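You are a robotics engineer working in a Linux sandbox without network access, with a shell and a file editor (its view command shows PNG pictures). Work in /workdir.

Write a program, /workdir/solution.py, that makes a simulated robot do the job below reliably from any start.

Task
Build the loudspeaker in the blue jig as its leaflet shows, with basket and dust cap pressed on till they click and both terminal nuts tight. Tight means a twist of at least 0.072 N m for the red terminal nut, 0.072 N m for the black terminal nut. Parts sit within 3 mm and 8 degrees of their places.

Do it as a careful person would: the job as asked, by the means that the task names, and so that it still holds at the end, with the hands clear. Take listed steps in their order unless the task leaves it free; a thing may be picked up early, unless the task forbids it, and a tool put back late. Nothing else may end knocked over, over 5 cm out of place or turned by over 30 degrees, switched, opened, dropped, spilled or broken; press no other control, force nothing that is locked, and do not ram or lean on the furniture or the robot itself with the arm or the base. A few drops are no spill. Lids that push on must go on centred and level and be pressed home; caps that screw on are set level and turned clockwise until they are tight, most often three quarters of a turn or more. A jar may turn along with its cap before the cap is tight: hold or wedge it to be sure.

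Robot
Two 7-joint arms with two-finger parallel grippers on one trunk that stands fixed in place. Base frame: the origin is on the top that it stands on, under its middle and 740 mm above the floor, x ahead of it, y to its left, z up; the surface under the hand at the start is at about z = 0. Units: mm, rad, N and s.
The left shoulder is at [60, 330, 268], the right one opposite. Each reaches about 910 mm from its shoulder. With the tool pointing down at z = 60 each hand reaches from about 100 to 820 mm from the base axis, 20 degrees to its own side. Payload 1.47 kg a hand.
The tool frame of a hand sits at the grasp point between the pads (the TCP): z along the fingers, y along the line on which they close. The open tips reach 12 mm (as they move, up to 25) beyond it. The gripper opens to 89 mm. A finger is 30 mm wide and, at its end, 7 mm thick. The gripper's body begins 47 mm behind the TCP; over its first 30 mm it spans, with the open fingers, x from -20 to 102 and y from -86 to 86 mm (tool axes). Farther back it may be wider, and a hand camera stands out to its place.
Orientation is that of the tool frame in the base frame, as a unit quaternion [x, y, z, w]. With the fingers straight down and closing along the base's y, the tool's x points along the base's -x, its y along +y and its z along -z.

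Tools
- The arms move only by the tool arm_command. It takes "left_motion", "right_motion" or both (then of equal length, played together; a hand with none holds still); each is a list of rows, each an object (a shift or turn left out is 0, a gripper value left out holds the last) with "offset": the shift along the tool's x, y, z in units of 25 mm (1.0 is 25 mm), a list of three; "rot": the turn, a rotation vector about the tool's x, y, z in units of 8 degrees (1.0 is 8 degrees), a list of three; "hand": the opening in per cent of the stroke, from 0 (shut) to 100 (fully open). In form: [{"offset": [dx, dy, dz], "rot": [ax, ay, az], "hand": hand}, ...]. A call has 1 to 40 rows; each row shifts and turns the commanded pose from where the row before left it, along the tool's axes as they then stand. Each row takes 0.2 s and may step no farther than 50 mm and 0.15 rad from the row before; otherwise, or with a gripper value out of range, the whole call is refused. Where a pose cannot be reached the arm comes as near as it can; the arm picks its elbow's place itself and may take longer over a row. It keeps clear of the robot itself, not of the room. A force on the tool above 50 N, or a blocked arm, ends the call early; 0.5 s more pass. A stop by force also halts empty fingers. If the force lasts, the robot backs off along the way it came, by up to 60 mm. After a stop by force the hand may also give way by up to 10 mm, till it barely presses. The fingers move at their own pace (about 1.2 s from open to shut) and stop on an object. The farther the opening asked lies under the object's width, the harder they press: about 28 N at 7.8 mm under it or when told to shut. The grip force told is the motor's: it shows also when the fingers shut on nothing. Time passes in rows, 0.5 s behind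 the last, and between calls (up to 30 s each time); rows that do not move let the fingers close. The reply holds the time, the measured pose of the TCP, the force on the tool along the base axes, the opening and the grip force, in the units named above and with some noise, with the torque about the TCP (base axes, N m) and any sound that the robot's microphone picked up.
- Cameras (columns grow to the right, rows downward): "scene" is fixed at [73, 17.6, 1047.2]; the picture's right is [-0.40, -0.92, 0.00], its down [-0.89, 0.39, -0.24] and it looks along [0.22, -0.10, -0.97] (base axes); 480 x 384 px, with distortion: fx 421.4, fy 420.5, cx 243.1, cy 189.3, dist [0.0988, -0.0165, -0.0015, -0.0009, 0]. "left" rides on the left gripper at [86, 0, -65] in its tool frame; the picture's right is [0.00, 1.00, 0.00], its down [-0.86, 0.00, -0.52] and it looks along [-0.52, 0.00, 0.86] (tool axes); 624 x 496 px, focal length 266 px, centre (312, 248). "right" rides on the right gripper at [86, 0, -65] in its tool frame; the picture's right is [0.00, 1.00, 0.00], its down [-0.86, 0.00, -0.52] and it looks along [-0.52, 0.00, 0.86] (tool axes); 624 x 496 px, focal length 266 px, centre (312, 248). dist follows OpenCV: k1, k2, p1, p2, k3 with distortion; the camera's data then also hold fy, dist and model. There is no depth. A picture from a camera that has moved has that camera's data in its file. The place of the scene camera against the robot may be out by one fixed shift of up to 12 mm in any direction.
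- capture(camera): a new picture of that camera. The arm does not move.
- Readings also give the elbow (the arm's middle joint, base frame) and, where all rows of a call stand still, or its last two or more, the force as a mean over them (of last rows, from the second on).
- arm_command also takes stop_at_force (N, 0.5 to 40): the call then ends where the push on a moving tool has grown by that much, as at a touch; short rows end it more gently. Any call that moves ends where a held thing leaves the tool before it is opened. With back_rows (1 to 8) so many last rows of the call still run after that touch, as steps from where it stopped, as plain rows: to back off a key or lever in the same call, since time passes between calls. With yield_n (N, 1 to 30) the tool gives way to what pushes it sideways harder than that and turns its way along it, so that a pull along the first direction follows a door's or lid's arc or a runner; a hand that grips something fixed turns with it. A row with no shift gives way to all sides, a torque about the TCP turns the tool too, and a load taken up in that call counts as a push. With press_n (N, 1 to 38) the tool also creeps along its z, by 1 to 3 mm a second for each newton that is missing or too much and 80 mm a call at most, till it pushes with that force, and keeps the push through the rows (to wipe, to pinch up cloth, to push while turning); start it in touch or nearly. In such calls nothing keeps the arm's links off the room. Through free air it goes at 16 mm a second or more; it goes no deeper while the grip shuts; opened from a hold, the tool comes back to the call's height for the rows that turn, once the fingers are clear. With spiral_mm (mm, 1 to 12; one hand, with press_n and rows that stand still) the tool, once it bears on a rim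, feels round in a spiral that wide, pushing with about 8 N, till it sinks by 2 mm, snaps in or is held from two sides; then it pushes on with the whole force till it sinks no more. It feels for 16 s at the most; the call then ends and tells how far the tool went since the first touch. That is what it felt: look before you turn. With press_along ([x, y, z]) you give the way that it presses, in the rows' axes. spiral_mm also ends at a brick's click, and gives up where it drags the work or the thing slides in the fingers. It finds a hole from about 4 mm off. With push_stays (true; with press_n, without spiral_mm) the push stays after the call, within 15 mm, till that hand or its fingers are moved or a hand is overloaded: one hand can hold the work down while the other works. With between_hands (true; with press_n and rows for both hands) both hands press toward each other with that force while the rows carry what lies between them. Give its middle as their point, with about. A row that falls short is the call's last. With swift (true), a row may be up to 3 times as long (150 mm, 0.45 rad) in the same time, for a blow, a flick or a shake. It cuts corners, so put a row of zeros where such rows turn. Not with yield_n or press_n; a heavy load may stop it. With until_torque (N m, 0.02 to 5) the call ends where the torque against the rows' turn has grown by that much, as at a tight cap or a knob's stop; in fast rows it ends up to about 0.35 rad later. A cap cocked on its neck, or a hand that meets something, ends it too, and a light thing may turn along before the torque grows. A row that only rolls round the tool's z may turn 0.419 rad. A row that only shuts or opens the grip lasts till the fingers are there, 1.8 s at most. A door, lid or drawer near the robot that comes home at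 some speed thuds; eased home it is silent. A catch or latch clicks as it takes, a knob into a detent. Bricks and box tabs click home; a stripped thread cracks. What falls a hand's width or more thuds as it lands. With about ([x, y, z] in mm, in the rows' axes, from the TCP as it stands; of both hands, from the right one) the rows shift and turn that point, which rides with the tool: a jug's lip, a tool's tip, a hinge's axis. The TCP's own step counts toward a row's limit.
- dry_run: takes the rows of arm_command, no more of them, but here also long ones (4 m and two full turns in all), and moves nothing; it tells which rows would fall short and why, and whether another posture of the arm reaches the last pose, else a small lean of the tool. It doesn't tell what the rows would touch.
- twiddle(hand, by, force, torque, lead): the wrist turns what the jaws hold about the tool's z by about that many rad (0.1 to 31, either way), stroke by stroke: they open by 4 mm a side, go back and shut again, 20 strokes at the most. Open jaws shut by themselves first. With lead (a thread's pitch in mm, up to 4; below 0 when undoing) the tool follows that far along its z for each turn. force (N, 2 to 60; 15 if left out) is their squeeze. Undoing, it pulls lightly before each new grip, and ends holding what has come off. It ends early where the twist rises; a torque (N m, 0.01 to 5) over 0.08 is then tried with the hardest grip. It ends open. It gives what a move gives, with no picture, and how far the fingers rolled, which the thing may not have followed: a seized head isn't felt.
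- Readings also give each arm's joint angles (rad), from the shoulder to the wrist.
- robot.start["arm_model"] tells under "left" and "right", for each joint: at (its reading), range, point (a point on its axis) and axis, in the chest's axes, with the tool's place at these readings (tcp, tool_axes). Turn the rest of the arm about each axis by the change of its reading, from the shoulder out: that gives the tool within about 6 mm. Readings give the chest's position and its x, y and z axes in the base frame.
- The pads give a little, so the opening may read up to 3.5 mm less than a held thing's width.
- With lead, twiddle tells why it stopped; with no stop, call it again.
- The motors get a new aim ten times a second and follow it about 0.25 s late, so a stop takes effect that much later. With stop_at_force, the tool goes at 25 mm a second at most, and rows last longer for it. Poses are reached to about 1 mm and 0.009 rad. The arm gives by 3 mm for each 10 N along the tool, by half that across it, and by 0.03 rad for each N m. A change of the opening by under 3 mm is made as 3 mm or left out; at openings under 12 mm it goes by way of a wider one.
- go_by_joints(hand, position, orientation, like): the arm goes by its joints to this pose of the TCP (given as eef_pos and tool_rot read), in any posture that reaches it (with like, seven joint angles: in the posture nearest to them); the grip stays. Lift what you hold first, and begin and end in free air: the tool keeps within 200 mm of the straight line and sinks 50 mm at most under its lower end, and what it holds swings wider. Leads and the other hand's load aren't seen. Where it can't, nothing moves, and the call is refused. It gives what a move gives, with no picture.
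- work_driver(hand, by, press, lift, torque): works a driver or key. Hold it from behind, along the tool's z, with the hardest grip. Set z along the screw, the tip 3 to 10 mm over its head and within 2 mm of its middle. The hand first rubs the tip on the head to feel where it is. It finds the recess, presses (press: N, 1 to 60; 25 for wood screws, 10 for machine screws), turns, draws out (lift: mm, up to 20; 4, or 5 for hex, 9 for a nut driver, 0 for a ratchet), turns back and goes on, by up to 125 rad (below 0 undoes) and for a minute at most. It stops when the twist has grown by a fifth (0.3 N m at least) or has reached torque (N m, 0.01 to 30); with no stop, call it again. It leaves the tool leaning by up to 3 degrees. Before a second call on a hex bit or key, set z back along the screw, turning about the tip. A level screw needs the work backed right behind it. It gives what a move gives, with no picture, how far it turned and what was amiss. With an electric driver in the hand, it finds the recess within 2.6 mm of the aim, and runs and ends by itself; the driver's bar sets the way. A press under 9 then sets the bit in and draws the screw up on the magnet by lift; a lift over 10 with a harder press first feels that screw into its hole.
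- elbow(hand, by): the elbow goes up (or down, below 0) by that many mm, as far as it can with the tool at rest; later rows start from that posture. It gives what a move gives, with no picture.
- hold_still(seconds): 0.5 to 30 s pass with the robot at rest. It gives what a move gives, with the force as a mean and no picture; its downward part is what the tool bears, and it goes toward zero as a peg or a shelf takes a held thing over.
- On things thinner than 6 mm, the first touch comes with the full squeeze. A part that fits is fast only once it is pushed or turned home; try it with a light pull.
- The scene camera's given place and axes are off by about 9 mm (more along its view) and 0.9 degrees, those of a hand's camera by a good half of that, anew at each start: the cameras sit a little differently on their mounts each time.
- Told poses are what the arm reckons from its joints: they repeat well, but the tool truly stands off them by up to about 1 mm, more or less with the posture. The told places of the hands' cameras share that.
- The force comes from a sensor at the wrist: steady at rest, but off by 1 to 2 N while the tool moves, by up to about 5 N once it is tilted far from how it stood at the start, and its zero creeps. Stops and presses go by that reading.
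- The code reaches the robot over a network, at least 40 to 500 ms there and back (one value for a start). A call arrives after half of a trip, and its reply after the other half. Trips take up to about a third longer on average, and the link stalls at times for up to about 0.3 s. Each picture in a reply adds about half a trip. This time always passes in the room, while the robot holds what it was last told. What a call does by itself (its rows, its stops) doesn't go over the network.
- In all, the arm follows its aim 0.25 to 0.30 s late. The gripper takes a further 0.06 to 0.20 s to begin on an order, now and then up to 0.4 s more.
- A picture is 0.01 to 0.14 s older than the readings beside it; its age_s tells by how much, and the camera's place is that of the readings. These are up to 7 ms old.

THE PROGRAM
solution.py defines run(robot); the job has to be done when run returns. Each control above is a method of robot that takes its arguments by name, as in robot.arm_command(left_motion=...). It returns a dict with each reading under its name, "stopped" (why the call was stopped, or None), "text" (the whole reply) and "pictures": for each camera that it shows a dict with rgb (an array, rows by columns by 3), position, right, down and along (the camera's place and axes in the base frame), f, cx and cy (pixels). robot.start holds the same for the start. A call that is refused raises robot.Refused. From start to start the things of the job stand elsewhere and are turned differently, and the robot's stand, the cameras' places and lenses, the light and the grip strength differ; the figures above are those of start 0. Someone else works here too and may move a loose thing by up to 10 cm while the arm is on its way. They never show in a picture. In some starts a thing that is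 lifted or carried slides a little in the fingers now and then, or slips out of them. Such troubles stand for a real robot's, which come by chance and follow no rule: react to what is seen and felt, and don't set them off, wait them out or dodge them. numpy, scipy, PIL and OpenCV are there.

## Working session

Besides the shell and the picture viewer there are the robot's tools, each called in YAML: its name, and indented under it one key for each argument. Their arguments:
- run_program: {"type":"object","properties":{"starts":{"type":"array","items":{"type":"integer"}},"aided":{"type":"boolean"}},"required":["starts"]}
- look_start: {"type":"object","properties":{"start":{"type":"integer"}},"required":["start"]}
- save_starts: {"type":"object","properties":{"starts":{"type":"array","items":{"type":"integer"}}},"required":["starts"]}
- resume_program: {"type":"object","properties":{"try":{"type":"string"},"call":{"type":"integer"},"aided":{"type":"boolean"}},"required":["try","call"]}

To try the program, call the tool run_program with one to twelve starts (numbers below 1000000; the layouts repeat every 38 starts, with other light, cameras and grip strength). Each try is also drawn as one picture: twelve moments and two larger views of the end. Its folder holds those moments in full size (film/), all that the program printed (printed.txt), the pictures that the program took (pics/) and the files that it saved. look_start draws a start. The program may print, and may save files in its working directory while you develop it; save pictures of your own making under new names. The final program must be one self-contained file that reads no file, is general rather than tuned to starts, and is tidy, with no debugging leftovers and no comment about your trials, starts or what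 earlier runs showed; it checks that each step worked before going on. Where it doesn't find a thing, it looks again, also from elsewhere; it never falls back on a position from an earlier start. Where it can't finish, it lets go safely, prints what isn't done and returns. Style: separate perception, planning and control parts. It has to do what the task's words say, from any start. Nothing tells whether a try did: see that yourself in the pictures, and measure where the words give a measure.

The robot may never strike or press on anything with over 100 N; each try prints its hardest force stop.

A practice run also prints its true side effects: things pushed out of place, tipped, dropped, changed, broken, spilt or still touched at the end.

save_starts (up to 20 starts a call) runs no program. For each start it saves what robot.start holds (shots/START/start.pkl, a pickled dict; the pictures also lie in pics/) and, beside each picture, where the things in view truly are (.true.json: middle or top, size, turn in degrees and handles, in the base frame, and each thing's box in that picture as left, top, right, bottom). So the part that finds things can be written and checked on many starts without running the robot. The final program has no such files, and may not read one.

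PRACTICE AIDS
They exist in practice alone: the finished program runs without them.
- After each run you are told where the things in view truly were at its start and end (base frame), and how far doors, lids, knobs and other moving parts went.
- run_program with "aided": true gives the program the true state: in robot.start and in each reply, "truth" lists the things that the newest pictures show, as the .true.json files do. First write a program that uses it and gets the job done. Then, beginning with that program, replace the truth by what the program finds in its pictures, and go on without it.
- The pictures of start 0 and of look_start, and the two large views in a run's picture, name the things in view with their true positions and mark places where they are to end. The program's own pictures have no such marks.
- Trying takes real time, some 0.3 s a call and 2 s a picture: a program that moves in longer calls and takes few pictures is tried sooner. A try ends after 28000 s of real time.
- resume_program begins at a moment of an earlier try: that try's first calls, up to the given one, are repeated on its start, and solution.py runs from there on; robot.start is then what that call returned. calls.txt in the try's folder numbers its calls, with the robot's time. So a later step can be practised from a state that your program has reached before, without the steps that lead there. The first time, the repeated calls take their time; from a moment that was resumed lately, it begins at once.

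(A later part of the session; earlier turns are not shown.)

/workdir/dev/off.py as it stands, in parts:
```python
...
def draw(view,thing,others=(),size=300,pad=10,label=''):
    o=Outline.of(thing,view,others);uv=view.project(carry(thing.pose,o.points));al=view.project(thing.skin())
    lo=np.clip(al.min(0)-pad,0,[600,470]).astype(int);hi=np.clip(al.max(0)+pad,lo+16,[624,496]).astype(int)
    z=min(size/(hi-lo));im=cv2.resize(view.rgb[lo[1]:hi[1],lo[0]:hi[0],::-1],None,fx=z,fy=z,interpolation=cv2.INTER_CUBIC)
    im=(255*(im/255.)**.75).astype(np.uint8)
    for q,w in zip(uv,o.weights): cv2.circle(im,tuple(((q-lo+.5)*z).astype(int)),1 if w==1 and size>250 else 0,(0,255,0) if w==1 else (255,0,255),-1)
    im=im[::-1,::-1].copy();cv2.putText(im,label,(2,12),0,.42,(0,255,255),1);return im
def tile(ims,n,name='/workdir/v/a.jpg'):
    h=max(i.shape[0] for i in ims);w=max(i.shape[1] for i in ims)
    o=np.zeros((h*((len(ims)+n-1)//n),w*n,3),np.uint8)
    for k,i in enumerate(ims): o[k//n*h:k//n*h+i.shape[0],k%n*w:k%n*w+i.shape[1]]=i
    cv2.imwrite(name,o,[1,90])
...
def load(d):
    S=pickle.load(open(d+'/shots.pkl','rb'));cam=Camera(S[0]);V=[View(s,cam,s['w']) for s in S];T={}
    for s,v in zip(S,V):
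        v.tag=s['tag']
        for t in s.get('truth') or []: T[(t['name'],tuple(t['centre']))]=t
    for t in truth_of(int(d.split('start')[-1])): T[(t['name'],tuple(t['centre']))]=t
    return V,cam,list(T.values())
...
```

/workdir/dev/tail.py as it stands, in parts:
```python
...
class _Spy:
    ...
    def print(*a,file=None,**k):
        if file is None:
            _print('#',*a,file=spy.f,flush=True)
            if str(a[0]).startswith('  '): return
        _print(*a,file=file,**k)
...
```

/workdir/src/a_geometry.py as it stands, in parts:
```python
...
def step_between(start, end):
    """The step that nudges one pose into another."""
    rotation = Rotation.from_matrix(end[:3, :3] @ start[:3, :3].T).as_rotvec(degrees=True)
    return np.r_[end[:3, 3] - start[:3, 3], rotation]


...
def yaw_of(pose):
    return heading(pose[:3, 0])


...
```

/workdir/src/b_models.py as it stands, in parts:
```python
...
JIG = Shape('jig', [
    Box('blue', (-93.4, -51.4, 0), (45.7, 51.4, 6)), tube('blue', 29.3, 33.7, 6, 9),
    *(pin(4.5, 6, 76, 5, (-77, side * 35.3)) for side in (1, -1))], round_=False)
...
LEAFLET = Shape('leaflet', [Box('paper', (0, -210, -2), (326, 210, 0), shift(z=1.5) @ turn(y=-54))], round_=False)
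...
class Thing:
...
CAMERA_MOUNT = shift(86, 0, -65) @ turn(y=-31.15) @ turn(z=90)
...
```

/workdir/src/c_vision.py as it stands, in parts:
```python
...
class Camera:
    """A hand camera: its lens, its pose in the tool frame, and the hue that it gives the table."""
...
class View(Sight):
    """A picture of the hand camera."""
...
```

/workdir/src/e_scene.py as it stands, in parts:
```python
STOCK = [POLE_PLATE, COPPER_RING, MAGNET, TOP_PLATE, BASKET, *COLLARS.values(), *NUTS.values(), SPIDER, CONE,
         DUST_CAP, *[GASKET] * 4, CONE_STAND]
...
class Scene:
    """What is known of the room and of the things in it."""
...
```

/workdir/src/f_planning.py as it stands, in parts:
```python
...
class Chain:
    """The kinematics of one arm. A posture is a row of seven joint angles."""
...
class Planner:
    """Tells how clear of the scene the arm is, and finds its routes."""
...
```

```bash
cd /workdir && wc -l src/*.py && cat >> dev/off.py <<'E'
SH={s.name:s for s in STOCK+[JIG,LEAFLET]}
class Rec:
    def __init__(s,d):
        s.d=d=sorted(glob.glob(f'/workdir/runs/{d}'))[-1];s.__dict__.update(pickle.load(open(d+'/rec.pkl','rb')));s.last=s.states[max(s.states)]
        s.cam=Camera(s.shots[0]);s.cam.mount=s.last['mount'];s.cam.table_hue=s.last['hue'];s.c={};s.k=int(d.split('start')[-1].split('_')[0])
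    def v(s,i):
        if i not in s.c: p=s.shots[i];s.c[i]=View(dict(p,rgb=cv2.imdecode(p['rgb'],1)),s.cam,p['w']);s.c[i].index=i
        return s.c[i]
    def V(s,r): return [s.v(i) for i in r]
    def scene(s,n=None):
        st=s.states[n] if n is not None else s.last;T=lambda t:t and Thing(SH[t[0]],t[1]);c=Scene()
        c.wall,c.jig,c.leaflet,c.loose,c.built=st['wall'],T(st['jig']),T(st['leaflet']),[T(t) for t in st['loose']],[T(t) for t in st['built']];return c
    def planner(s,n=None): return Planner(Chain(pickle.load(open(f'/workdir/shots/{s.k%38}/start.pkl','rb')),'right'),s.scene(n))
    def show(s,sel=lambda tag,name:True,n=6,size=300,pad=14):
        tile([draw(s.v(i),Thing(SH[name],pose),[Thing(SH[a],b) for a,b in o],size,pad,f'{i} {tag} {name}') for tag,name,pose,vs,m,o in s.notes if sel(tag,name) for i in vs],n)
    def pics(s,r,n=4,f=.6):
        ims=[cv2.resize(s.v(i).rgb[::-1,::-1,::-1],None,fx=f,fy=f,interpolation=cv2.INTER_AREA) for i in r]
        for i,im in zip(r,ims): cv2.putText(im,str(i),(2,14),0,.5,(0,255,255),1)
        tile(ims,n)
E
python -c "
exec(open('dev/off.py').read())
r=Rec('012*');p=None
for n,s in r.states.items():
    x=(round(s['wall']),s['jig'] and (s['jig'][1][:3,3].round(1).tolist(),round(yaw_of(s['jig'][1]))),step_between(CAMERA_MOUNT,s['mount']).round(1).tolist(),s['hue'] is not None and s['hue'].round(2).tolist(),s['leaflet'] and s['leaflet'][1][:3,3].round().tolist())
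    if x!=p: print(n,x)
    p=x
"
```

```text
  114 src/a_geometry.py
  261 src/b_models.py
  244 src/c_vision.py
  158 src/d_finding.py
   86 src/e_scene.py
  232 src/f_planning.py
  139 src/g_grasps.py
  104 src/h_arm.py
  252 src/i_task.py
 1590 total
0 (-1500, None, [0.0, 0.0, 0.0, 0.0, 0.0, 0.0], False, None)
1 (-582, None, [0.0, 0.0, 0.0, 0.0, 0.0, 0.0], [-0.10000000149011612, 0.019999999552965164], None)
9 (-582, ([356.8, -195.5, -0.0], 90), [0.0, 0.0, 0.0, 0.0, 0.0, 0.0], [-0.10000000149011612, 0.019999999552965164], None)
24 (-582, ([354.0, -191.6, -0.0], 90), [-9.4, 13.2, 1.6, 3.6, 4.2, -0.2], [-0.10000000149011612, 0.019999999552965164], [528.0, -240.0, 0.0])
59 (-586, ([354.0, -191.9, -0.1], 90), [-8.6, 12.9, 1.6, 3.5, 4.0, -0.2], [-0.10000000149011612, 0.019999999552965164], [521.0, -246.0, 0.0])
```

```bash
cd /workdir && wc -l src/*.py && cat mk.sh && cat src/a_geometry.py src/b_models.py
```

```text
  114 src/a_geometry.py
  261 src/b_models.py
  244 src/c_vision.py
  158 src/d_finding.py
   86 src/e_scene.py
  232 src/f_planning.py
  139 src/g_grasps.py
  104 src/h_arm.py
  252 src/i_task.py
 1590 total
#!/bin/sh
cd /workdir; cat src/*.py dev/tail.py "$@" > solution.py; python -m py_compile solution.py
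"""Builds the loudspeaker in the blue jig, in the order of its leaflet.

The file has five parts: geometry, models of the things, perception, planning and control.
Lengths are in mm, forces in N, and angles in degrees except for joints. A pose is a 4 x 4 matrix.
"""
import itertools
import re
from collections import Counter
from dataclasses import dataclass, field

import cv2
import numpy as np
from scipy import ndimage
from scipy.optimize import least_squares
from scipy.sparse.csgraph import dijkstra
from scipy.spatial import cKDTree
from scipy.spatial.transform import Rotation

# ======================================================================================
# Geometry
# ======================================================================================

UP = np.array([0.0, 0.0, 1.0])


def shift(x=0.0, y=0.0, z=0.0):
    pose = np.eye(4)
    pose[:3, 3] = x, y, z
    return pose


def turn(x=0.0, y=0.0, z=0.0):
    """The pose that turns by a rotation vector."""
    pose = np.eye(4)
    pose[:3, :3] = cv2.Rodrigues(np.radians([x, y, z]).astype(float))[0]
    return pose


def flat(x, y, z=0.0, yaw=0.0):
    return shift(x, y, z) @ turn(z=yaw)


def inverse(pose):
    result = np.eye(4)
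    result[:3, :3] = pose[:3, :3].T
    result[:3, 3] = -pose[:3, :3].T @ pose[:3, 3]
    return result


def carry(pose, points):
    """Takes points from a pose's own frame to the frame that the pose is given in."""
    return np.asarray(points, float) @ pose[:3, :3].T + pose[:3, 3]


def nudged(pose, step):
    """Shifts a pose by step[:3] and turns it about its own origin by step[3:], in the outer axes."""
    result = turn(*step[3:]) @ pose
    result[:3, 3] = pose[:3, 3] + step[:3]
    return result


def step_between(start, end):
    """The step that nudges one pose into another."""
    rotation = Rotation.from_matrix(end[:3, :3] @ start[:3, :3].T).as_rotvec(degrees=True)
    return np.r_[end[:3, 3] - start[:3, 3], rotation]


def length(vectors):
    return np.linalg.norm(vectors, axis=-1)


def unit(vectors):
    return vectors / np.maximum(length(vectors), 1e-9)[..., None]


def wrap(degrees):
    return (degrees + 180.0) % 360.0 - 180.0


def heading(vector):
    return float(np.degrees(np.arctan2(vector[1], vector[0])))


def toward(degrees):
    """Level unit vectors with these headings."""
    angle = np.radians(degrees)
    return np.stack([np.cos(angle), np.sin(angle), np.zeros_like(angle)], -1)


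def yaw_of(pose):
    return heading(pose[:3, 0])


def tilt_of(pose):
    return float(np.degrees(np.arccos(np.clip(pose[2, 2], -1, 1))))


def apart(first, second):
    """The level distance between two poses."""
    return float(length(first[:2, 3] - second[:2, 3]))


def spaced(start, end, spacing):
    """The middles of equal pieces, none longer than the spacing, of a line or an interval."""
    start, end = np.asarray(start, float), np.asarray(end, float)
    count = max(1, int(np.ceil(np.linalg.norm(end - start) / spacing)))
    return start + np.multiply.outer((np.arange(count) + 0.5) / count, end - start)


def grid(*axes):
    """All combinations of the values along some axes, as rows."""
    return np.stack(np.meshgrid(*axes, indexing='ij'), -1).reshape(-1, len(axes)).astype(float)


# ======================================================================================
# Models of the things
# ======================================================================================


def line_edge(start, end, spacing):
    """Points along a straight edge, each with the edge's direction, as rows of six."""
    points = spaced(start, end, spacing)
    return np.c_[points, np.tile(unit(np.subtract(end, start)), (len(points), 1))]


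class Lathe:
    """A solid of revolution about an upright axis. Its profile of (r, z) runs anticlockwise."""

    CELL = 0.1

    def __init__(self, paint, profile, at=(0.0, 0.0), arc=180.0):
        self.paint, self.arc, self.at = paint, arc, np.array([*at, 0.0])
        self.profile = np.array(profile, float)
        self.sides = list(zip(self.profile, np.roll(self.profile, -1, 0)))
        cells = np.round(self.profile / self.CELL).astype(np.int32) + [0, 1]
        section = np.zeros(cells.max(0)[::-1] + 2, np.uint8)
        self.section = cv2.erode(cv2.fillPoly(section, [cells], 1), None).astype(bool)

    def contains(self, points):
        x, y, z = np.moveaxis(points - self.at, -1, 0)
        rows = np.clip(z / self.CELL + 1.5, 0, self.section.shape[0] - 1).astype(int)
        columns = np.minimum(np.sqrt(x * x + y * y) / self.CELL + 0.5, self.section.shape[1] - 1)
        inside = self.section[rows, columns.astype(int)]
        return inside if self.arc >= 180 else inside & (np.abs(y) < x * np.tan(np.radians(self.arc)))

    def point(self, corner, angle):
        return self.at + corner[0] * toward(angle) + corner[1] * UP

    def circle(self, corner, spacing):
        angles = spaced(-self.arc, self.arc, np.degrees(spacing / corner[0]))
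        return np.c_[self.point(corner, angles), toward(angles + 90)]

    def edges(self, eye, spacing):
        """Its creases, and the lines where its curved sides turn away from the eye."""
        found = [self.circle(corner, spacing) for corner in self.profile if corner[0] > 0]
        eye = eye - self.at
        for start, end in self.sides:
            out, up = end - start
            angles = [-self.arc, self.arc] if self.arc < 180 else []
            if abs(up) > 1 and start[0] + end[0] > 0:
                cosine = (start[0] + (eye[2] - start[1]) * out / up) / max(length(eye[:2]), 1e-6)
                if abs(cosine) < 1:
                    angles += [wrap(heading(eye) + side * np.degrees(np.arccos(cosine))) for side in (1, -1)]
            found += [line_edge(self.point(start, angle), self.point(end, angle), spacing)
                      for angle in angles if abs(angle) <= self.arc]
        return np.vstack(found)

    def skin(self, spacing):
        return np.vstack([self.circle(corner, spacing)[:, :3] for start, end in self.sides
                          for corner in [start, *spaced(start, end, spacing)] if corner[0] > 0])


class Box:
    """A cuboid between two corners, which are given in the frame of a pose."""

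    def __init__(self, paint, low, high, pose=np.eye(4)):
        self.paint = paint
        self.half = np.abs(np.subtract(high, low)) / 2
        self.pose = pose @ shift(*np.add(low, high) / 2)

    def contains(self, points):
        return (np.abs(carry(inverse(self.pose), points)) < self.half - 0.05).all(-1)

    def distance(self, points):
        beyond = np.abs(carry(inverse(self.pose), points)) - self.half
        return length(np.maximum(beyond, 0)) + np.minimum(beyond.max(-1), 0)

    def hides(self, eye, points, margin):
        eye, points = carry(inverse(self.pose), eye), carry(inverse(self.pose), points)
        faces = np.array([-self.half - margin, self.half + margin])[:, None]
        crossings = (faces - eye) / (points - eye + 1e-9)
        enters, leaves = crossings.min(0).max(-1), crossings.max(0).min(-1)
        return np.maximum(enters, 0) < np.minimum(leaves, 1)

    def edges(self, eye, spacing):
        corners = [np.array(signs) for signs in itertools.product((-1, 1), repeat=3)]
        return np.vstack([line_edge(*carry(self.pose, [a * self.half, b * self.half]), spacing)
                          for a, b in itertools.combinations(corners, 2) if (a != b).sum() == 1])

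    def skin(self, spacing):
        axes = [np.linspace(-1, 1, int(2 * half / spacing) + 2) for half in self.half]
        grid = np.stack(np.meshgrid(*axes), -1).reshape(-1, 3)
        return carry(self.pose, grid[np.abs(grid).max(1) == 1] * self.half)


class Post:
    """An upright cylinder that stands on the table."""

    def __init__(self, at, radius, height):
        self.at, self.radius, self.height = np.array(at, float), radius, height

    def distance(self, points):
        return np.maximum(length(points[..., :2] - self.at) - self.radius, points[..., 2] - self.height)

    def hides(self, eye, points, margin):
        rays = points - eye
        nearest = rays[:, :2] @ (self.at - eye[:2]) / (length(rays[:, :2]) ** 2 + 1e-9)
        under_top = (self.height - eye[2]) / np.minimum(rays[:, 2], -1e-9)
        return self.distance(eye + rays * np.clip(np.maximum(nearest, under_top), 0, 1)[:, None]) < margin


class Shape:
    """The union of some solids. It stands on z = 0."""

    def __init__(self, name, solids, round_=True):
        self.name, self.solids, self.round = name, solids, round_
        rough = np.vstack([solid.skin(8.0) for solid in solids])
        self.radius, self.height = length(rough[:, :2]).max(), rough[:, 2].max()
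        self.spacing = max(0.8, self.radius / 22)
        skins = [solid.skin(1.5 * self.spacing) for solid in solids]
        self.skin = np.vstack(skins)
        self.skin_paints = np.repeat([solid.paint for solid in solids], [len(skin) for skin in skins])
        self.bounds = np.array([self.skin.min(0) - 0.5, self.skin.max(0) + 0.5])

    def __repr__(self):
        return self.name

    def trace(self, eye, points):
        """For rays from the eye through the points: the paint first met ('' for none), and how far off."""
        rays = unit(points - eye)
        crossings = (self.bounds[:, None] - eye) / (rays + 1e-9)
        enters, leaves = crossings.min(0).max(-1), crossings.max(0).min(-1)
        depths = np.linspace(enters, leaves, int(np.clip((leaves - enters).max() / 0.4, 8, 110)), axis=1)
        samples = eye + rays[:, None] * depths[..., None]
        paints, nearest = np.full(len(points), '', self.skin_paints.dtype), np.full(len(points), np.inf)
        for solid in self.solids:
            depth = np.where(solid.contains(samples), depths, np.inf).min(1)
            paints[depth < nearest] = solid.paint
            nearest = np.minimum(nearest, depth)
        return paints, nearest

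    def visible_edges(self, eye):
        """Edge points that the eye sees, their directions, and whether the paint changes across them."""
        edges = np.vstack([solid.edges(eye, self.spacing) for solid in self.solids])
        points, along = edges[:, :3], edges[:, 3:]
        across = 0.45 * unit(np.cross(along, points - eye))
        (left, left_depth), (right, right_depth) = (self.trace(eye, points + side * across) for side in (1, -1))
        depth = length(points - eye)
        seen = (np.maximum(left_depth, right_depth) > depth - 0.6) & (np.minimum(left_depth, right_depth) > depth - 6)
        return points[seen], along[seen], (left != right)[seen]


def tube(paint, inner, outer, bottom, top, **where):
    return Lathe(paint, [(inner, bottom), (outer, bottom), (outer, top), (inner, top)], **where)


def pin(radius, bottom, top, point, at):
    """A steel pin with a pointed end."""
    profile = [(0, bottom), (radius, bottom), (radius, top - point), (1, top), (0, top)]
    return Lathe('steel', profile, at)


def collar(paint):
    return Shape(f'{paint} collar', [tube(paint, 3.0, 7.5, 0, 8)])


def nut(paint):
    profile = [(2.5, 0), (7.5, 0), (7.5, 2), (10.5, 2), (10.5, 12), (2.5, 12)]
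    return Shape(f'{paint} nut', [Lathe(paint, profile)])


STUDS = {'red': (-78.0, 18.0), 'black': (-78.0, -18.0)}
GASKET_RADIUS = 55.9

POLE_PLATE = Shape('pole plate', [Lathe('steel', [
    (0, 0), (28, 0), (28, 4), (15.5, 4), (15.5, 5.7), (14.3, 7), (9, 7), (9, 21), (8, 22), (0, 22)])])
COPPER_RING = Shape('copper ring', [Lathe('copper', [
    (10.3, 0), (13, 0), (13, 5.7), (10.3, 5.7), (9.6, 5), (9.6, 0.7)])])
MAGNET = Shape('ring magnet', [tube('black', 16.1, 28.9, 0, 12)])
TOP_PLATE = Shape('top plate', [Lathe('brass', [
    (11.8, 0), (15, 0), (15, 2), (27, 2), (27, 7), (14.4, 7), (14.4, 11), (12.4, 11), (11.8, 10.4)])])
BASKET = Shape('basket', [
    Lathe('steel', [(15, 0), (32.5, 0), (32.5, 14), (31, 14), (29.6, 12.5), (29.6, 11), (23.3, 11), (23.3, 3),
                    (15, 3)]),
    Lathe('steel', [(48, 36), (64, 36), (64, 43), (62, 43), (61, 42), (61, 40.5), (56.5, 40.5), (56.5, 39),
                    (48.5, 39)]),
    Box('wood', (-90, -29.5, 35), (-62, 29.5, 38)),
    *(pin(2.4, 38, 57, 2, at) for at in STUDS.values())], round_=False)
COLLARS = {paint: collar(paint) for paint in STUDS}
NUTS = {paint: nut(paint) for paint in STUDS}
SPIDER = Shape('spider', [Lathe('amber', [(11.3, 0), (28.8, 0), (28.8, 1.6), (13.8, 2), (13.8, 7.8), (11.3, 7.8)])])
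CONE = Shape('cone', [
    Lathe('black', [(10.4, 24.5), (44, 44), (56, 44), (56, 45.3), (50.5, 45.3), (48.5, 48), (45.5, 48),
                    (43, 45.3), (10.4, 26.5)]),
    tube('copper', 9.4, 10.5, 0, 46)])
DUST_CAP = Shape('dust cap', [Lathe('black', [
    (0, 0), (14.9, 0), (14.9, 6), (12.6, 9.6), (9, 12.2), (4.6, 13.6), (0, 14)])])
GASKET = Shape('gasket segment', [tube('grey', 51.3, 60.5, 0, 9, at=(-GASKET_RADIUS, 0), arc=40)], round_=False)
JIG = Shape('jig', [
    Box('blue', (-93.4, -51.4, 0), (45.7, 51.4, 6)), tube('blue', 29.3, 33.7, 6, 9),
    *(pin(4.5, 6, 76, 5, (-77, side * 35.3)) for side in (1, -1))], round_=False)
CONE_STAND = Shape('cone stand', [Box('wood', (-35, -35, 0), (35, 35, 8)), tube('wood', 0, 8.5, 8, 24)], round_=False)
LEAFLET = Shape('leaflet', [Box('paper', (0, -210, -2), (326, 210, 0), shift(z=1.5) @ turn(y=-54))], round_=False)


@dataclass(eq=False)
class Thing:
    shape: Shape
    pose: np.ndarray

    @property
    def place(self):
        return self.pose[:3, 3]

    @property
    def middle(self):
        return carry(self.pose, UP * self.shape.height / 2)

    def skin(self):
        return carry(self.pose, self.shape.skin)

    def contains(self, points):
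        points = carry(inverse(self.pose), points)
        return np.any([solid.contains(points) for solid in self.shape.solids], 0)

    def overlaps(self, other):
        near = apart(self.pose, other.pose) < self.shape.radius + other.shape.radius
        return near and max(self.contains(other.skin()).mean(), other.contains(self.skin()).mean()) > 0.12


RIGHT_FOOT, RIGHT_COLUMN = Post((60, -330), 64, 14), Post((60, -330), 49, 320)
LEFT_ARM_PARKED = [Post((60, 330), 64, 600), Box('white', (-60, 190, 470), (520, 560, 750)),
                   Box('white', (370, 380, 380), (600, 600, 750))]
MAST = [Post((0, 0), 50, 50), Post((0, 0), 40, 95), Box('black', (-90, -28, 90), (85, 28, 130)),
        Box('black', (-32, -22, 0), (22, 22, 900), shift(-24, 0, 117) @ turn(y=-7))]
SELF_MARGIN = 5.0
FULL_OPENING = 88.9
CAMERA_MOUNT = shift(86, 0, -65) @ turn(y=-31.15) @ turn(z=90)


def tool_pose(place, yaw, pitch=0.0):
    """Fingers down, with the camera on the side that the yaw points to. Pitch lowers that side."""
    return shift(*place) @ turn(z=yaw) @ turn(y=pitch) @ turn(x=180)


def tip_reach(opening):
    """How far the fingertips stand beyond the TCP. They swing on links of 55 mm."""
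    return np.sqrt(55.0 ** 2 - (opening / 2 - 9) ** 2) - 29.9


def finger_boxes(opening):
    """Pad, rib, pivot and knuckle of each finger, in the tool frame."""
    tips = [turn(z=side) @ shift(0, opening / 2, tip_reach(opening)) for side in (0, 180)]
    corners = [((-15.5, 0, -38), (15.5, 7, 0)), ((-10, 7, -38), (10, 13, -6)),
               ((-14, 0, -55), (14, 24, -35)), ((-9, 10, -85), (9, 55 - opening / 7, -50))]
    return [Box('black', low, high, tip) for low, high in corners for tip in tips]


def hand_boxes(opening):
    """The fingers, the gripper's body and the camera, in the tool frame."""
    return finger_boxes(opening) + [Box('white', (-34, -54, -150), (34, 54, -47)),
                                    Box('black', (-58, -18, -125), (-30, 18, -80)),
                                    Box('black', (-14, -14, -30), (14, 14, 0), CAMERA_MOUNT)]
```

```bash
cd /workdir && cat src/c_vision.py src/d_finding.py
```

```text
# ======================================================================================
# Perception: pictures, and models fitted to their edges
# ======================================================================================


class Camera:
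    """A hand camera: its lens, its pose in the tool frame, and the hue that it gives the table."""

    def __init__(self, picture):
        self.focal, self.centre = picture['f'], np.array([picture['cx'], picture['cy']]) - 0.5
        self.mount, self.table_hue = CAMERA_MOUNT, None


def sample(image, pixels):
    pixels = np.asarray(pixels, np.float32)
    values = cv2.remap(image, pixels.reshape(len(pixels), -1, 2), None, cv2.INTER_LINEAR,
                       borderMode=cv2.BORDER_REPLICATE)
    return values.reshape(pixels.shape[:-1] + image.shape[2:])


def edge_field(image, floor):
    """The direction of the edge at each pixel as a doubled angle, with a length from 0 (flat) to 1 (sharp)."""
    right, down = (cv2.Scharr(image, cv2.CV_32F, *order, scale=1 / 32) for order in ((1, 0), (0, 1)))
    xx, yy, xy = (right * right).sum(2), (down * down).sum(2), (right * down).sum(2)
    return np.dstack([xx - yy, 2 * xy]) / (xx + yy + np.float32(floor ** 2))[..., None]


def tints_of(tones):
    """How blue, how green and how bright each pixel is, on logarithmic scales."""
    return 2 * np.log(tones) @ np.float32([[-1, -0.5, 1 / 3], [0, 1, 1 / 3], [1, -0.5, 1 / 3]])


def local_mean(image, mask, radius, default, least):
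    """The mean of the masked pixels round each pixel. Where there are hardly any, it goes over to a default."""
    total, share = (cv2.GaussianBlur(np.float32(part), (0, 0), radius) for part in (image * mask[..., None], mask))
    return np.float32((total + least * default) / (share[..., None] + least))


def doubled(directions):
    x, y = np.moveaxis(directions, -1, 0)
    return np.stack([x * x - y * y, 2 * x * y], -1)


class Sight:
    """What the hand camera has before it at some pose of the tool."""

    def __init__(self, tool, camera, opening):
        self.tool, self.camera, self.fingers = tool, camera, finger_boxes(opening)

    @property
    def pose(self):
        return self.tool @ self.camera.mount

    @property
    def eye(self):
        return self.pose[:3, 3]

    def project(self, points):
        local = carry(inverse(self.pose), points)
        return local[..., :2] / np.maximum(local[..., 2:], 1e-3) * self.camera.focal + self.camera.centre

    def rays(self, pixels):
        slopes = (np.asarray(pixels, float) - self.camera.centre) / self.camera.focal
        return unit(np.insert(slopes, 2, 1.0, axis=-1) @ self.pose[:3, :3].T)

    def frames(self, points):
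        return (np.abs(self.project(points) - self.camera.centre) < self.camera.centre - 4).all(-1)

    def shows(self, points, margin=0.8):
        """Whether points lie within the picture and not behind the fingers."""
        seen, local = self.frames(points), carry(inverse(self.tool), points)
        for box in self.fingers:
            seen[seen] = ~box.hides(self.camera.mount[:3, 3], local[seen], margin)
        return seen


class View(Sight):
    """A picture of the hand camera."""

    def __init__(self, picture, camera, opening):
        told = shift(*picture['position'])
        told[:3, :3] = Rotation.from_matrix(np.c_[picture['right'], picture['down'], picture['along']]).as_matrix()
        super().__init__(told @ inverse(CAMERA_MOUNT), camera, opening)
        self.rgb = np.ascontiguousarray(picture['rgb'], np.uint8)
        self.tones = cv2.GaussianBlur(np.sqrt(self.rgb + np.float32(10)), (0, 0), 0.6)
        self.grain = float(np.median(length(np.diff(self.tones[::4], axis=1)))) + 0.015
        self.edges = edge_field(self.tones, 2.5 * self.grain)
        self.tints = self.against_table(tints_of(self.tones))

    def against_table(self, tints):
        """Takes the table's hue and its brightness nearby off the tints, and with them the light's cast."""
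        if self.camera.table_hue is None:
            spots = grid(range(130, 440, 6), range(-460, 0, 6), [0])
            hues = sample(tints, self.project(spots[self.shows(spots, 4)]))[:, :2]
            self.camera.table_hue = np.median(hues[hues[:, 0] < np.percentile(hues[:, 0], 20) + 0.05], 0)
        tints[..., :2] -= self.camera.table_hue
        small = cv2.resize(tints, None, fx=1 / 8, fy=1 / 8, interpolation=cv2.INTER_AREA)
        blue, green, bright = cv2.split(small)
        wide = local_mean(small, np.hypot(blue, green) < 0.07, 15, UP * bright.mean(), 1e-3)
        shade = np.clip(wide[..., 2] - bright, 0, None)
        table = (np.hypot(blue - 0.16 * shade, green) < 0.06) & (shade < 0.66)
        return tints - cv2.resize(local_mean(small, table, 3, wide, 0.1), tints.shape[1::-1])


def unhidden(view, points, others):
    """Whether a view shows these points, with some other things about."""
    seen = view.shows(points)
    for other in others:
        rays = unit(points - view.eye)
        passing = length(np.cross(rays, other.middle - view.eye)) < other.shape.radius + other.shape.height / 2
        doubtful = np.flatnonzero(seen & passing)
        if len(doubtful):
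            back = inverse(other.pose)
            depth = other.shape.trace(carry(back, view.eye), carry(back, points[doubtful]))[1]
            seen[doubtful] = depth > length(points[doubtful] - view.eye) - 2
    return seen


class Outline:
    """The edges of a thing that one view should show, and where the picture has them."""

    CREASE_WEIGHT = 0.25

    def __init__(self, view, points, along, weights, share=1.0):
        self.view, self.points, self.along, self.weights, self.share = view, points, along, weights, share
        self.targets = self.normals = self.found = None

    @classmethod
    def of(cls, thing, view, others=()):
        points, along, bold = thing.shape.visible_edges(carry(inverse(thing.pose), view.eye))
        seen = unhidden(view, carry(thing.pose, points), others)
        weights = np.where(bold, 1.0, cls.CREASE_WEIGHT)
        return cls(view, points[seen], along[seen], weights[seen], (seen & bold).sum() / max(bold.sum(), 1))

    def drawn(self, pose):
        """The pixels of the edge points, and the edges' normals there."""
        pixels = self.view.project(carry(pose, self.points))
        along = unit(self.view.project(carry(pose, self.points + 0.1 * self.along)) - pixels)
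        return pixels, along[:, ::-1] * [-1, 1]

    def agreement(self, pose, shifts):
        """For each shift of the pose, how well each edge point lies along an edge of the picture."""
        pixels = self.view.project(carry(pose, self.points) + shifts[:, None])
        return (sample(self.view.edges, pixels) * doubled(self.drawn(pose)[1])).sum(-1)

    def snap(self, pose, reach):
        """Finds, for each edge point, the picture's edge within so many pixels across it."""
        pixels, self.normals = self.drawn(pose)
        steps = np.arange(-reach - 1, reach + 1.1, 0.5)
        tones = sample(self.view.tones, pixels[:, None] + self.normals[:, None] * steps[:, None])
        slopes, steps = length(tones[:, 2:] - tones[:, :-2]), steps[2:-2]
        before, here, after = slopes[:, :-2], slopes[:, 1:-1], slopes[:, 2:]
        peaks = (here >= before) & (here > after) & (here > 2.2 * self.view.grain)
        rows, best = np.arange(len(pixels)), (peaks * np.sqrt(here) * np.exp(-(steps / reach) ** 2)).argmax(1)
        before, here, after = before[rows, best], here[rows, best], after[rows, best]
        offsets = steps[best] + 0.25 * (after - before) / np.maximum(2 * here - before - after, 1e-6)
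        self.found = peaks[rows, best]
        self.targets = pixels + self.normals * (offsets * self.found)[:, None]

    def misses(self, pose):
        return ((self.view.project(carry(pose, self.points)) - self.targets) * self.normals).sum(1)

    def support(self, pose):
        """The share of the bold edges that the picture bears out."""
        self.snap(pose, 1.5)
        met = self.found & (np.abs(self.misses(pose)) < 1.2) & (self.agreement(pose, np.zeros((1, 3)))[0] > 0.2)
        return float(met[self.weights == 1].mean())


def outlines_of(thing, views, others=(), least=0.2):
    views = [view for view in views if view.frames(thing.skin()[::7]).mean() > least]
    return [outline for outline in (Outline.of(thing, view, others) for view in views) if outline.share > least]


def settle(outlines, poses_for, slack, reaches):
    """Finds the values for which poses_for(values) puts the outlines on the pictures' edges.

    Slack tells how far each value is expected to lie from zero; with none it is held there.
    """
    slack = np.asarray(slack, float)
    values, free = np.zeros(len(slack)), np.flatnonzero(slack)

    def misses(trial):
        return np.concatenate([outline.misses(pose) for outline, pose in zip(outlines, poses_for(trial))])

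    for reach in reaches:
        for outline, pose in zip(outlines, poses_for(values)):
            outline.snap(pose, reach)
        trust = np.concatenate([o.weights * o.found * min(1.0, 80 / o.weights.sum()) for o in outlines])
        base = misses(values)
        slopes = np.stack([(misses(values + 0.01 * np.eye(len(slack))[i]) - base) / 0.01 for i in free], 1)
        step = np.zeros(len(free))
        for _ in range(5):
            weighted = slopes.T * (trust / (1 + ((base + slopes @ step) / (0.3 * reach)) ** 2))
            step = -np.linalg.solve(weighted @ slopes + np.diag(slack[free] ** -2),
                                    weighted @ base + values[free] / slack[free] ** 2)
        values[free] += step
    return values


def search(outlines, pose, span, pitch, turns=(0,)):
    """The level shift, within a span, and the turn at which the outlines agree best with the pictures."""
    steps = np.arange(-span, span + pitch / 2, pitch)
    shifts = np.array([(x, y, 0) for x in steps for y in steps])
    poses = [nudged(pose, [0, 0, 0, 0, 0, angle]) for angle in turns]
    scores = np.array([sum(o.agreement(turned, shifts) @ o.weights for o in outlines) for turned in poses])
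    best_turn, best_shift = np.unravel_index(scores.argmax(), scores.shape)
    return shift(*shifts[best_shift]) @ poses[best_turn]


def refine(thing, views, others=(), span=0.0, rise=0.5, tilt=0.0, reaches=(3, 2, 1.5, 1.5)):
    """Fits a thing to some views. Gives the fitted thing and the share of its outline that they bear out.

    Span is how far to search sideways; rise and tilt are how much its height and its tilt may be out.
    """
    outlines = outlines_of(thing, views, others)
    if outlines and span:
        turns = [0] if thing.shape.round else np.degrees(np.linspace(-1, 1, 5) * min(span, 4) / thing.shape.radius)
        thing = Thing(thing.shape, search(outlines, thing.pose, span, max(1.0, span / 7), turns))
        outlines = outlines_of(thing, views, others) if span > 4 else outlines
    if not outlines:
        return thing, 0.0
    slack = [3, 3, rise, tilt, tilt, 0 if thing.shape.round else 4]
    step = settle(outlines, lambda values: [nudged(thing.pose, values)] * len(outlines), slack, reaches)
    pose = nudged(thing.pose, step)
    support = np.average([o.support(pose) for o in outlines], weights=[o.share for o in outlines])
    return Thing(thing.shape, pose), float(support)


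def calibrate(camera, things, views, reaches):
    """Finds where the camera sits on the hand, and where some things stand, so that all the views agree."""
    pairs = [(index, outline) for index, thing in enumerate(things) for outline in outlines_of(thing, views, least=0.5)]
    mount, poses = camera.mount, [thing.pose for thing in things]

    def poses_for(values):
        camera.mount = nudged(mount, values[:6])
        for thing, pose, step in zip(things, poses, values[6:].reshape(-1, 6)):
            thing.pose = nudged(pose, step)
        return [things[index].pose for index, _ in pairs]

    slack = [5, 5, 5, 1, 1, 1] + [value for thing in things for value in (5, 5, 0.3, 0, 0, 3 * (not thing.shape.round))]
    poses_for(settle([outline for _, outline in pairs], poses_for, slack, reaches))


# ======================================================================================
# Perception: finding things by their paints and outlines
# ======================================================================================

# For each paint: the least and the most that it is bluer, greener and brighter than the table.
PAINTS = {
    'table': ((-0.04, -0.03, -0.6), (0.04, 0.03, 0.3)),
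    'wall': ((0.2, -0.1, -2.0), (0.45, 0.1, 2.0)),
    'paper': ((0.1, -0.05, -0.4), (0.2, 0.02, 0.8)),
    'black': ((0.08, -0.08, -3.0), (0.32, 0.02, -0.46)),
    'grey': ((0.09, -0.04, -0.55), (0.18, 0.02, 0.06)),
    'steel': ((0.17, -0.06, -0.35), (0.38, 0.02, 0.9)),
    'blue': ((0.46, -0.05, -0.6), (0.8, 0.06, 0.3)),
    'red': ((-2.0, -2.0, -1.2), (-0.35, -0.22, 0.2)),
    'copper': ((-1.4, -0.12, -1.3), (-0.25, 0.1, 0.2)),
    'amber': ((-2.0, 0.12, -1.2), (-0.55, 0.4, 0.2)),
    'brass': ((-0.5, 0.08, -0.6), (-0.05, 0.24, 0.7)),
    'wood': ((-0.5, -0.03, -0.6), (-0.2, 0.1, 0.2)),
}


def likeness(tints, paint):
    low, high = np.float32(PAINTS[paint])
    beyond = (tints - np.clip(tints, low, high)) * np.float32([28, 28, 9])
    return np.exp(-np.einsum('...i,...i', beyond, beyond))


def paint_match(thing, views, others=()):
    """The share of a thing's surface that has the right paint in the views."""
    points, matches = thing.shape.skin[::len(thing.shape.skin) // 90 + 1], []
    for view in views:
        seen = points[unhidden(view, carry(thing.pose, points), others)]
        if len(seen):
            paints = thing.shape.trace(carry(inverse(thing.pose), view.eye), seen)[0]
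            tints = sample(view.tints, view.project(carry(thing.pose, seen)))
            matches += [likeness(tints[paints == paint], paint) for paint in set(paints) - {''}]
    return float(np.concatenate(matches).mean()) if matches else 0.0


class Chart:
    """Some views, laid over each other as seen from above."""

    CELL, COARSE = 1.5, 4

    def __init__(self, views, scene, low, high, hiders):
        self.low, counts = np.array(low, float), np.ceil(np.subtract(high, low) / self.CELL / self.COARSE).astype(int)
        self.size = tuple(counts * self.COARSE)
        spots = np.insert(self.low + (grid(*map(range, counts)) + 0.4) * self.CELL * self.COARSE, 2, 7.0, axis=1)
        self.views, self.weights = views, []
        for view in views:
            seen = scene.in_sight(view, spots)
            seen[seen] = unhidden(view, spots[seen], hiders)
            weight = seen * np.minimum(300 / length(spots - view.eye), 1) ** 4
            self.weights.append(cv2.resize(np.float32(weight).reshape(counts).T, self.size))

    def painted(self, paint, level):
        """How surely each cell, at some height, has a paint."""
        total = 0
        for view, weight in zip(self.views, self.weights):
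            if weight.any():
                frame = (inverse(view.pose) @ shift(*self.low, level))[:3, [0, 1, 3]] * [self.CELL, self.CELL, 1]
                frame[:2] = frame[:2] * view.camera.focal + np.outer(view.camera.centre, frame[2])
                total += weight * cv2.warpPerspective(likeness(view.tints, paint), frame, self.size,
                                                      flags=cv2.WARP_INVERSE_MAP | cv2.INTER_LINEAR)
        return total / (sum(self.weights) + np.float32(0.05))

    def candidates(self, shape, count):
        """The upright poses at which the chart looks most like a shape."""
        steps = np.arange(-int(shape.radius / self.CELL) - 5, int(shape.radius / self.CELL) + 6) * self.CELL
        paints, depths = (values.reshape(len(steps), -1).T for values in shape.trace(1e5 * UP, grid(steps, steps, [0])))
        level, layers = 1e5 - np.median(depths[paints != '']), []
        for paint in [paint for paint in set(shape.skin_paints) if (paints == paint).sum() > 0.1 * (paints != '').sum()]:
            inside = paints == paint
            around = ndimage.binary_dilation(inside, iterations=5) & ~inside
            layers.append((self.painted(paint, level), np.float32(inside / inside.sum() - around / around.sum())))
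        yaws = [0] if shape.round else range(0, 360, 9)
        spins = [cv2.getRotationMatrix2D((len(steps) // 2,) * 2, -yaw, 1) for yaw in yaws]
        scores = np.array([np.mean([cv2.filter2D(layer, -1, cv2.warpAffine(pattern, spin, pattern.shape),
                                                 borderType=cv2.BORDER_CONSTANT)
                                    for layer, pattern in layers], 0) for spin in spins])
        return [Thing(shape, flat(*place, 0, yaws[scores[:, row, column].argmax()]))
                for place, row, column in self.peaks(scores.max(0), 0.15)[:count]]

    def peaks(self, scores, least):
        cells = np.argwhere((scores >= ndimage.maximum_filter(scores, 15)) & (scores > least))
        return [(self.low + self.CELL * cell[::-1], *cell) for cell in sorted(cells, key=lambda cell: -scores[tuple(cell)])]


def best_views(thing, views, scene, others, count):
    """The nearest views that show a fair part of a thing."""
    points = thing.skin()[::len(thing.shape.skin) // 16]
    views = sorted(views, key=lambda view: length(view.eye - thing.middle))
    shown = (view for view in views if scene.in_sight(view, points).mean() > 0.6
             and unhidden(view, points, others).mean() > 0.5)
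    return list(itertools.islice(shown, count))


def paint_search(thing, paint, inside, outside, views, spread):
    """Shifts and turns a thing until the views show a paint at its inside points, and not at its outside points."""
    points = carry(thing.pose, np.vstack([inside, outside])) - thing.middle
    signs = np.repeat([1.0, -1.0], [len(inside), len(outside)])
    layers = []
    for view in views:
        pixels = grid(*(range(2, size, 4) for size in view.tints.shape[:2]))[:, ::-1]
        seen = np.float32(view.shows(view.eye + 400 * view.rays(pixels), 3)).reshape(-1, view.tints.shape[1] // 4)
        layers.append((likeness(view.tints, paint) - 0.5) * cv2.resize(seen, view.tints.shape[1::-1]))
    random, mean, scatter = np.random.default_rng(0), np.zeros(6), np.diag(np.square(spread, dtype=float))
    for _ in range(14):
        steps = random.multivariate_normal(mean, scatter, 300)
        turns = Rotation.from_rotvec(steps[:, 3:], degrees=True).as_matrix()
        moved = thing.middle + steps[:, None, :3] + points @ np.swapaxes(turns, 1, 2)
        scores = sum(sample(layer, view.project(moved)) @ signs for layer, view in zip(layers, views))
        best = steps[np.argsort(-scores)[:30]]
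        mean, scatter = best.mean(0), 0.3 * scatter + 0.8 * np.cov(best.T)
    return Thing(thing.shape, shift(*thing.middle + mean[:3]) @ turn(*mean[3:]) @ shift(*-thing.middle) @ thing.pose)


def examine(thing, views, scene, others, span=4.0, rise=0.5, tilt=0.0):
    """Fits a thing to the best of some views, and tells how well it matches them, from 0 to 1."""
    views = best_views(thing, views, scene, others, 5)
    if tilt:
        thing, span = refine(thing, views, others, span, rise, tilt, (10, 7, 5, 4, 3))[0], 0
    thing, support = refine(thing, views, others, span, rise, tilt)
    return thing, support * min(1.0, paint_match(thing, views, others) / 0.55)


def cone_candidates(chart, scene):
    """The cone is top-heavy, so it may stand or lie tipped."""
    inside, outside = (np.vstack([radius * toward(np.arange(0.0, 360, 15)) + 45 * UP for radius in radii])
                       for radii in ((35, 46, 53), (59, 66)))
    blots = cv2.GaussianBlur(chart.painted('black', 38), (0, 0), 18, borderType=cv2.BORDER_CONSTANT)
    for place, _, _ in chart.peaks(blots, 0.15)[:3]:
        cone = Thing(CONE, flat(*place, 3))
        views = best_views(cone, chart.views, scene, (), 8)
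        if views:
            yield paint_search(cone, 'black', inside, outside, views, (15, 15, 0.5, 30, 30, 0))


def find_leaflet(jig, views, scene):
    """The leaflet stands propped up behind the jig."""
    leaflet = Thing(LEAFLET, shift(jig.place[0] + 160, jig.place[1]))
    sheet = grid(range(-45, 260, 18), range(-279, 280, 18), [0])
    depths = np.minimum(sheet[:, 0], 210 - np.abs(sheet[:, 1]))
    inside, outside = (carry(turn(y=-54), sheet[chosen]) for chosen in ((depths > 0) & (depths < 45), depths < 0))
    outside[:, 2] = np.maximum(outside[:, 2], 0)
    facing = [view for view in views if (view.eye - leaflet.place) @ turn(y=-54)[:3, 2] > 120]
    facing = sorted(facing, key=lambda view: -view.shows(inside).sum())[:6]
    leaflet = paint_search(leaflet, 'paper', inside, outside[::2], facing, (40, 60, 0, 0, 0, 4))
    return refine(leaflet, facing, span=5)


def find_wall(chart):
    """Where the wall meets the table on the right. It runs parallel to the robot's x."""
    seen = sum(chart.weights) > 0.02
    votes = np.sign(np.sum(seen * (chart.painted('wall', 0) - chart.painted('table', 0)), 1))
    return chart.low[1] + chart.CELL * np.cumsum(votes + 1e-3).argmax()
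```

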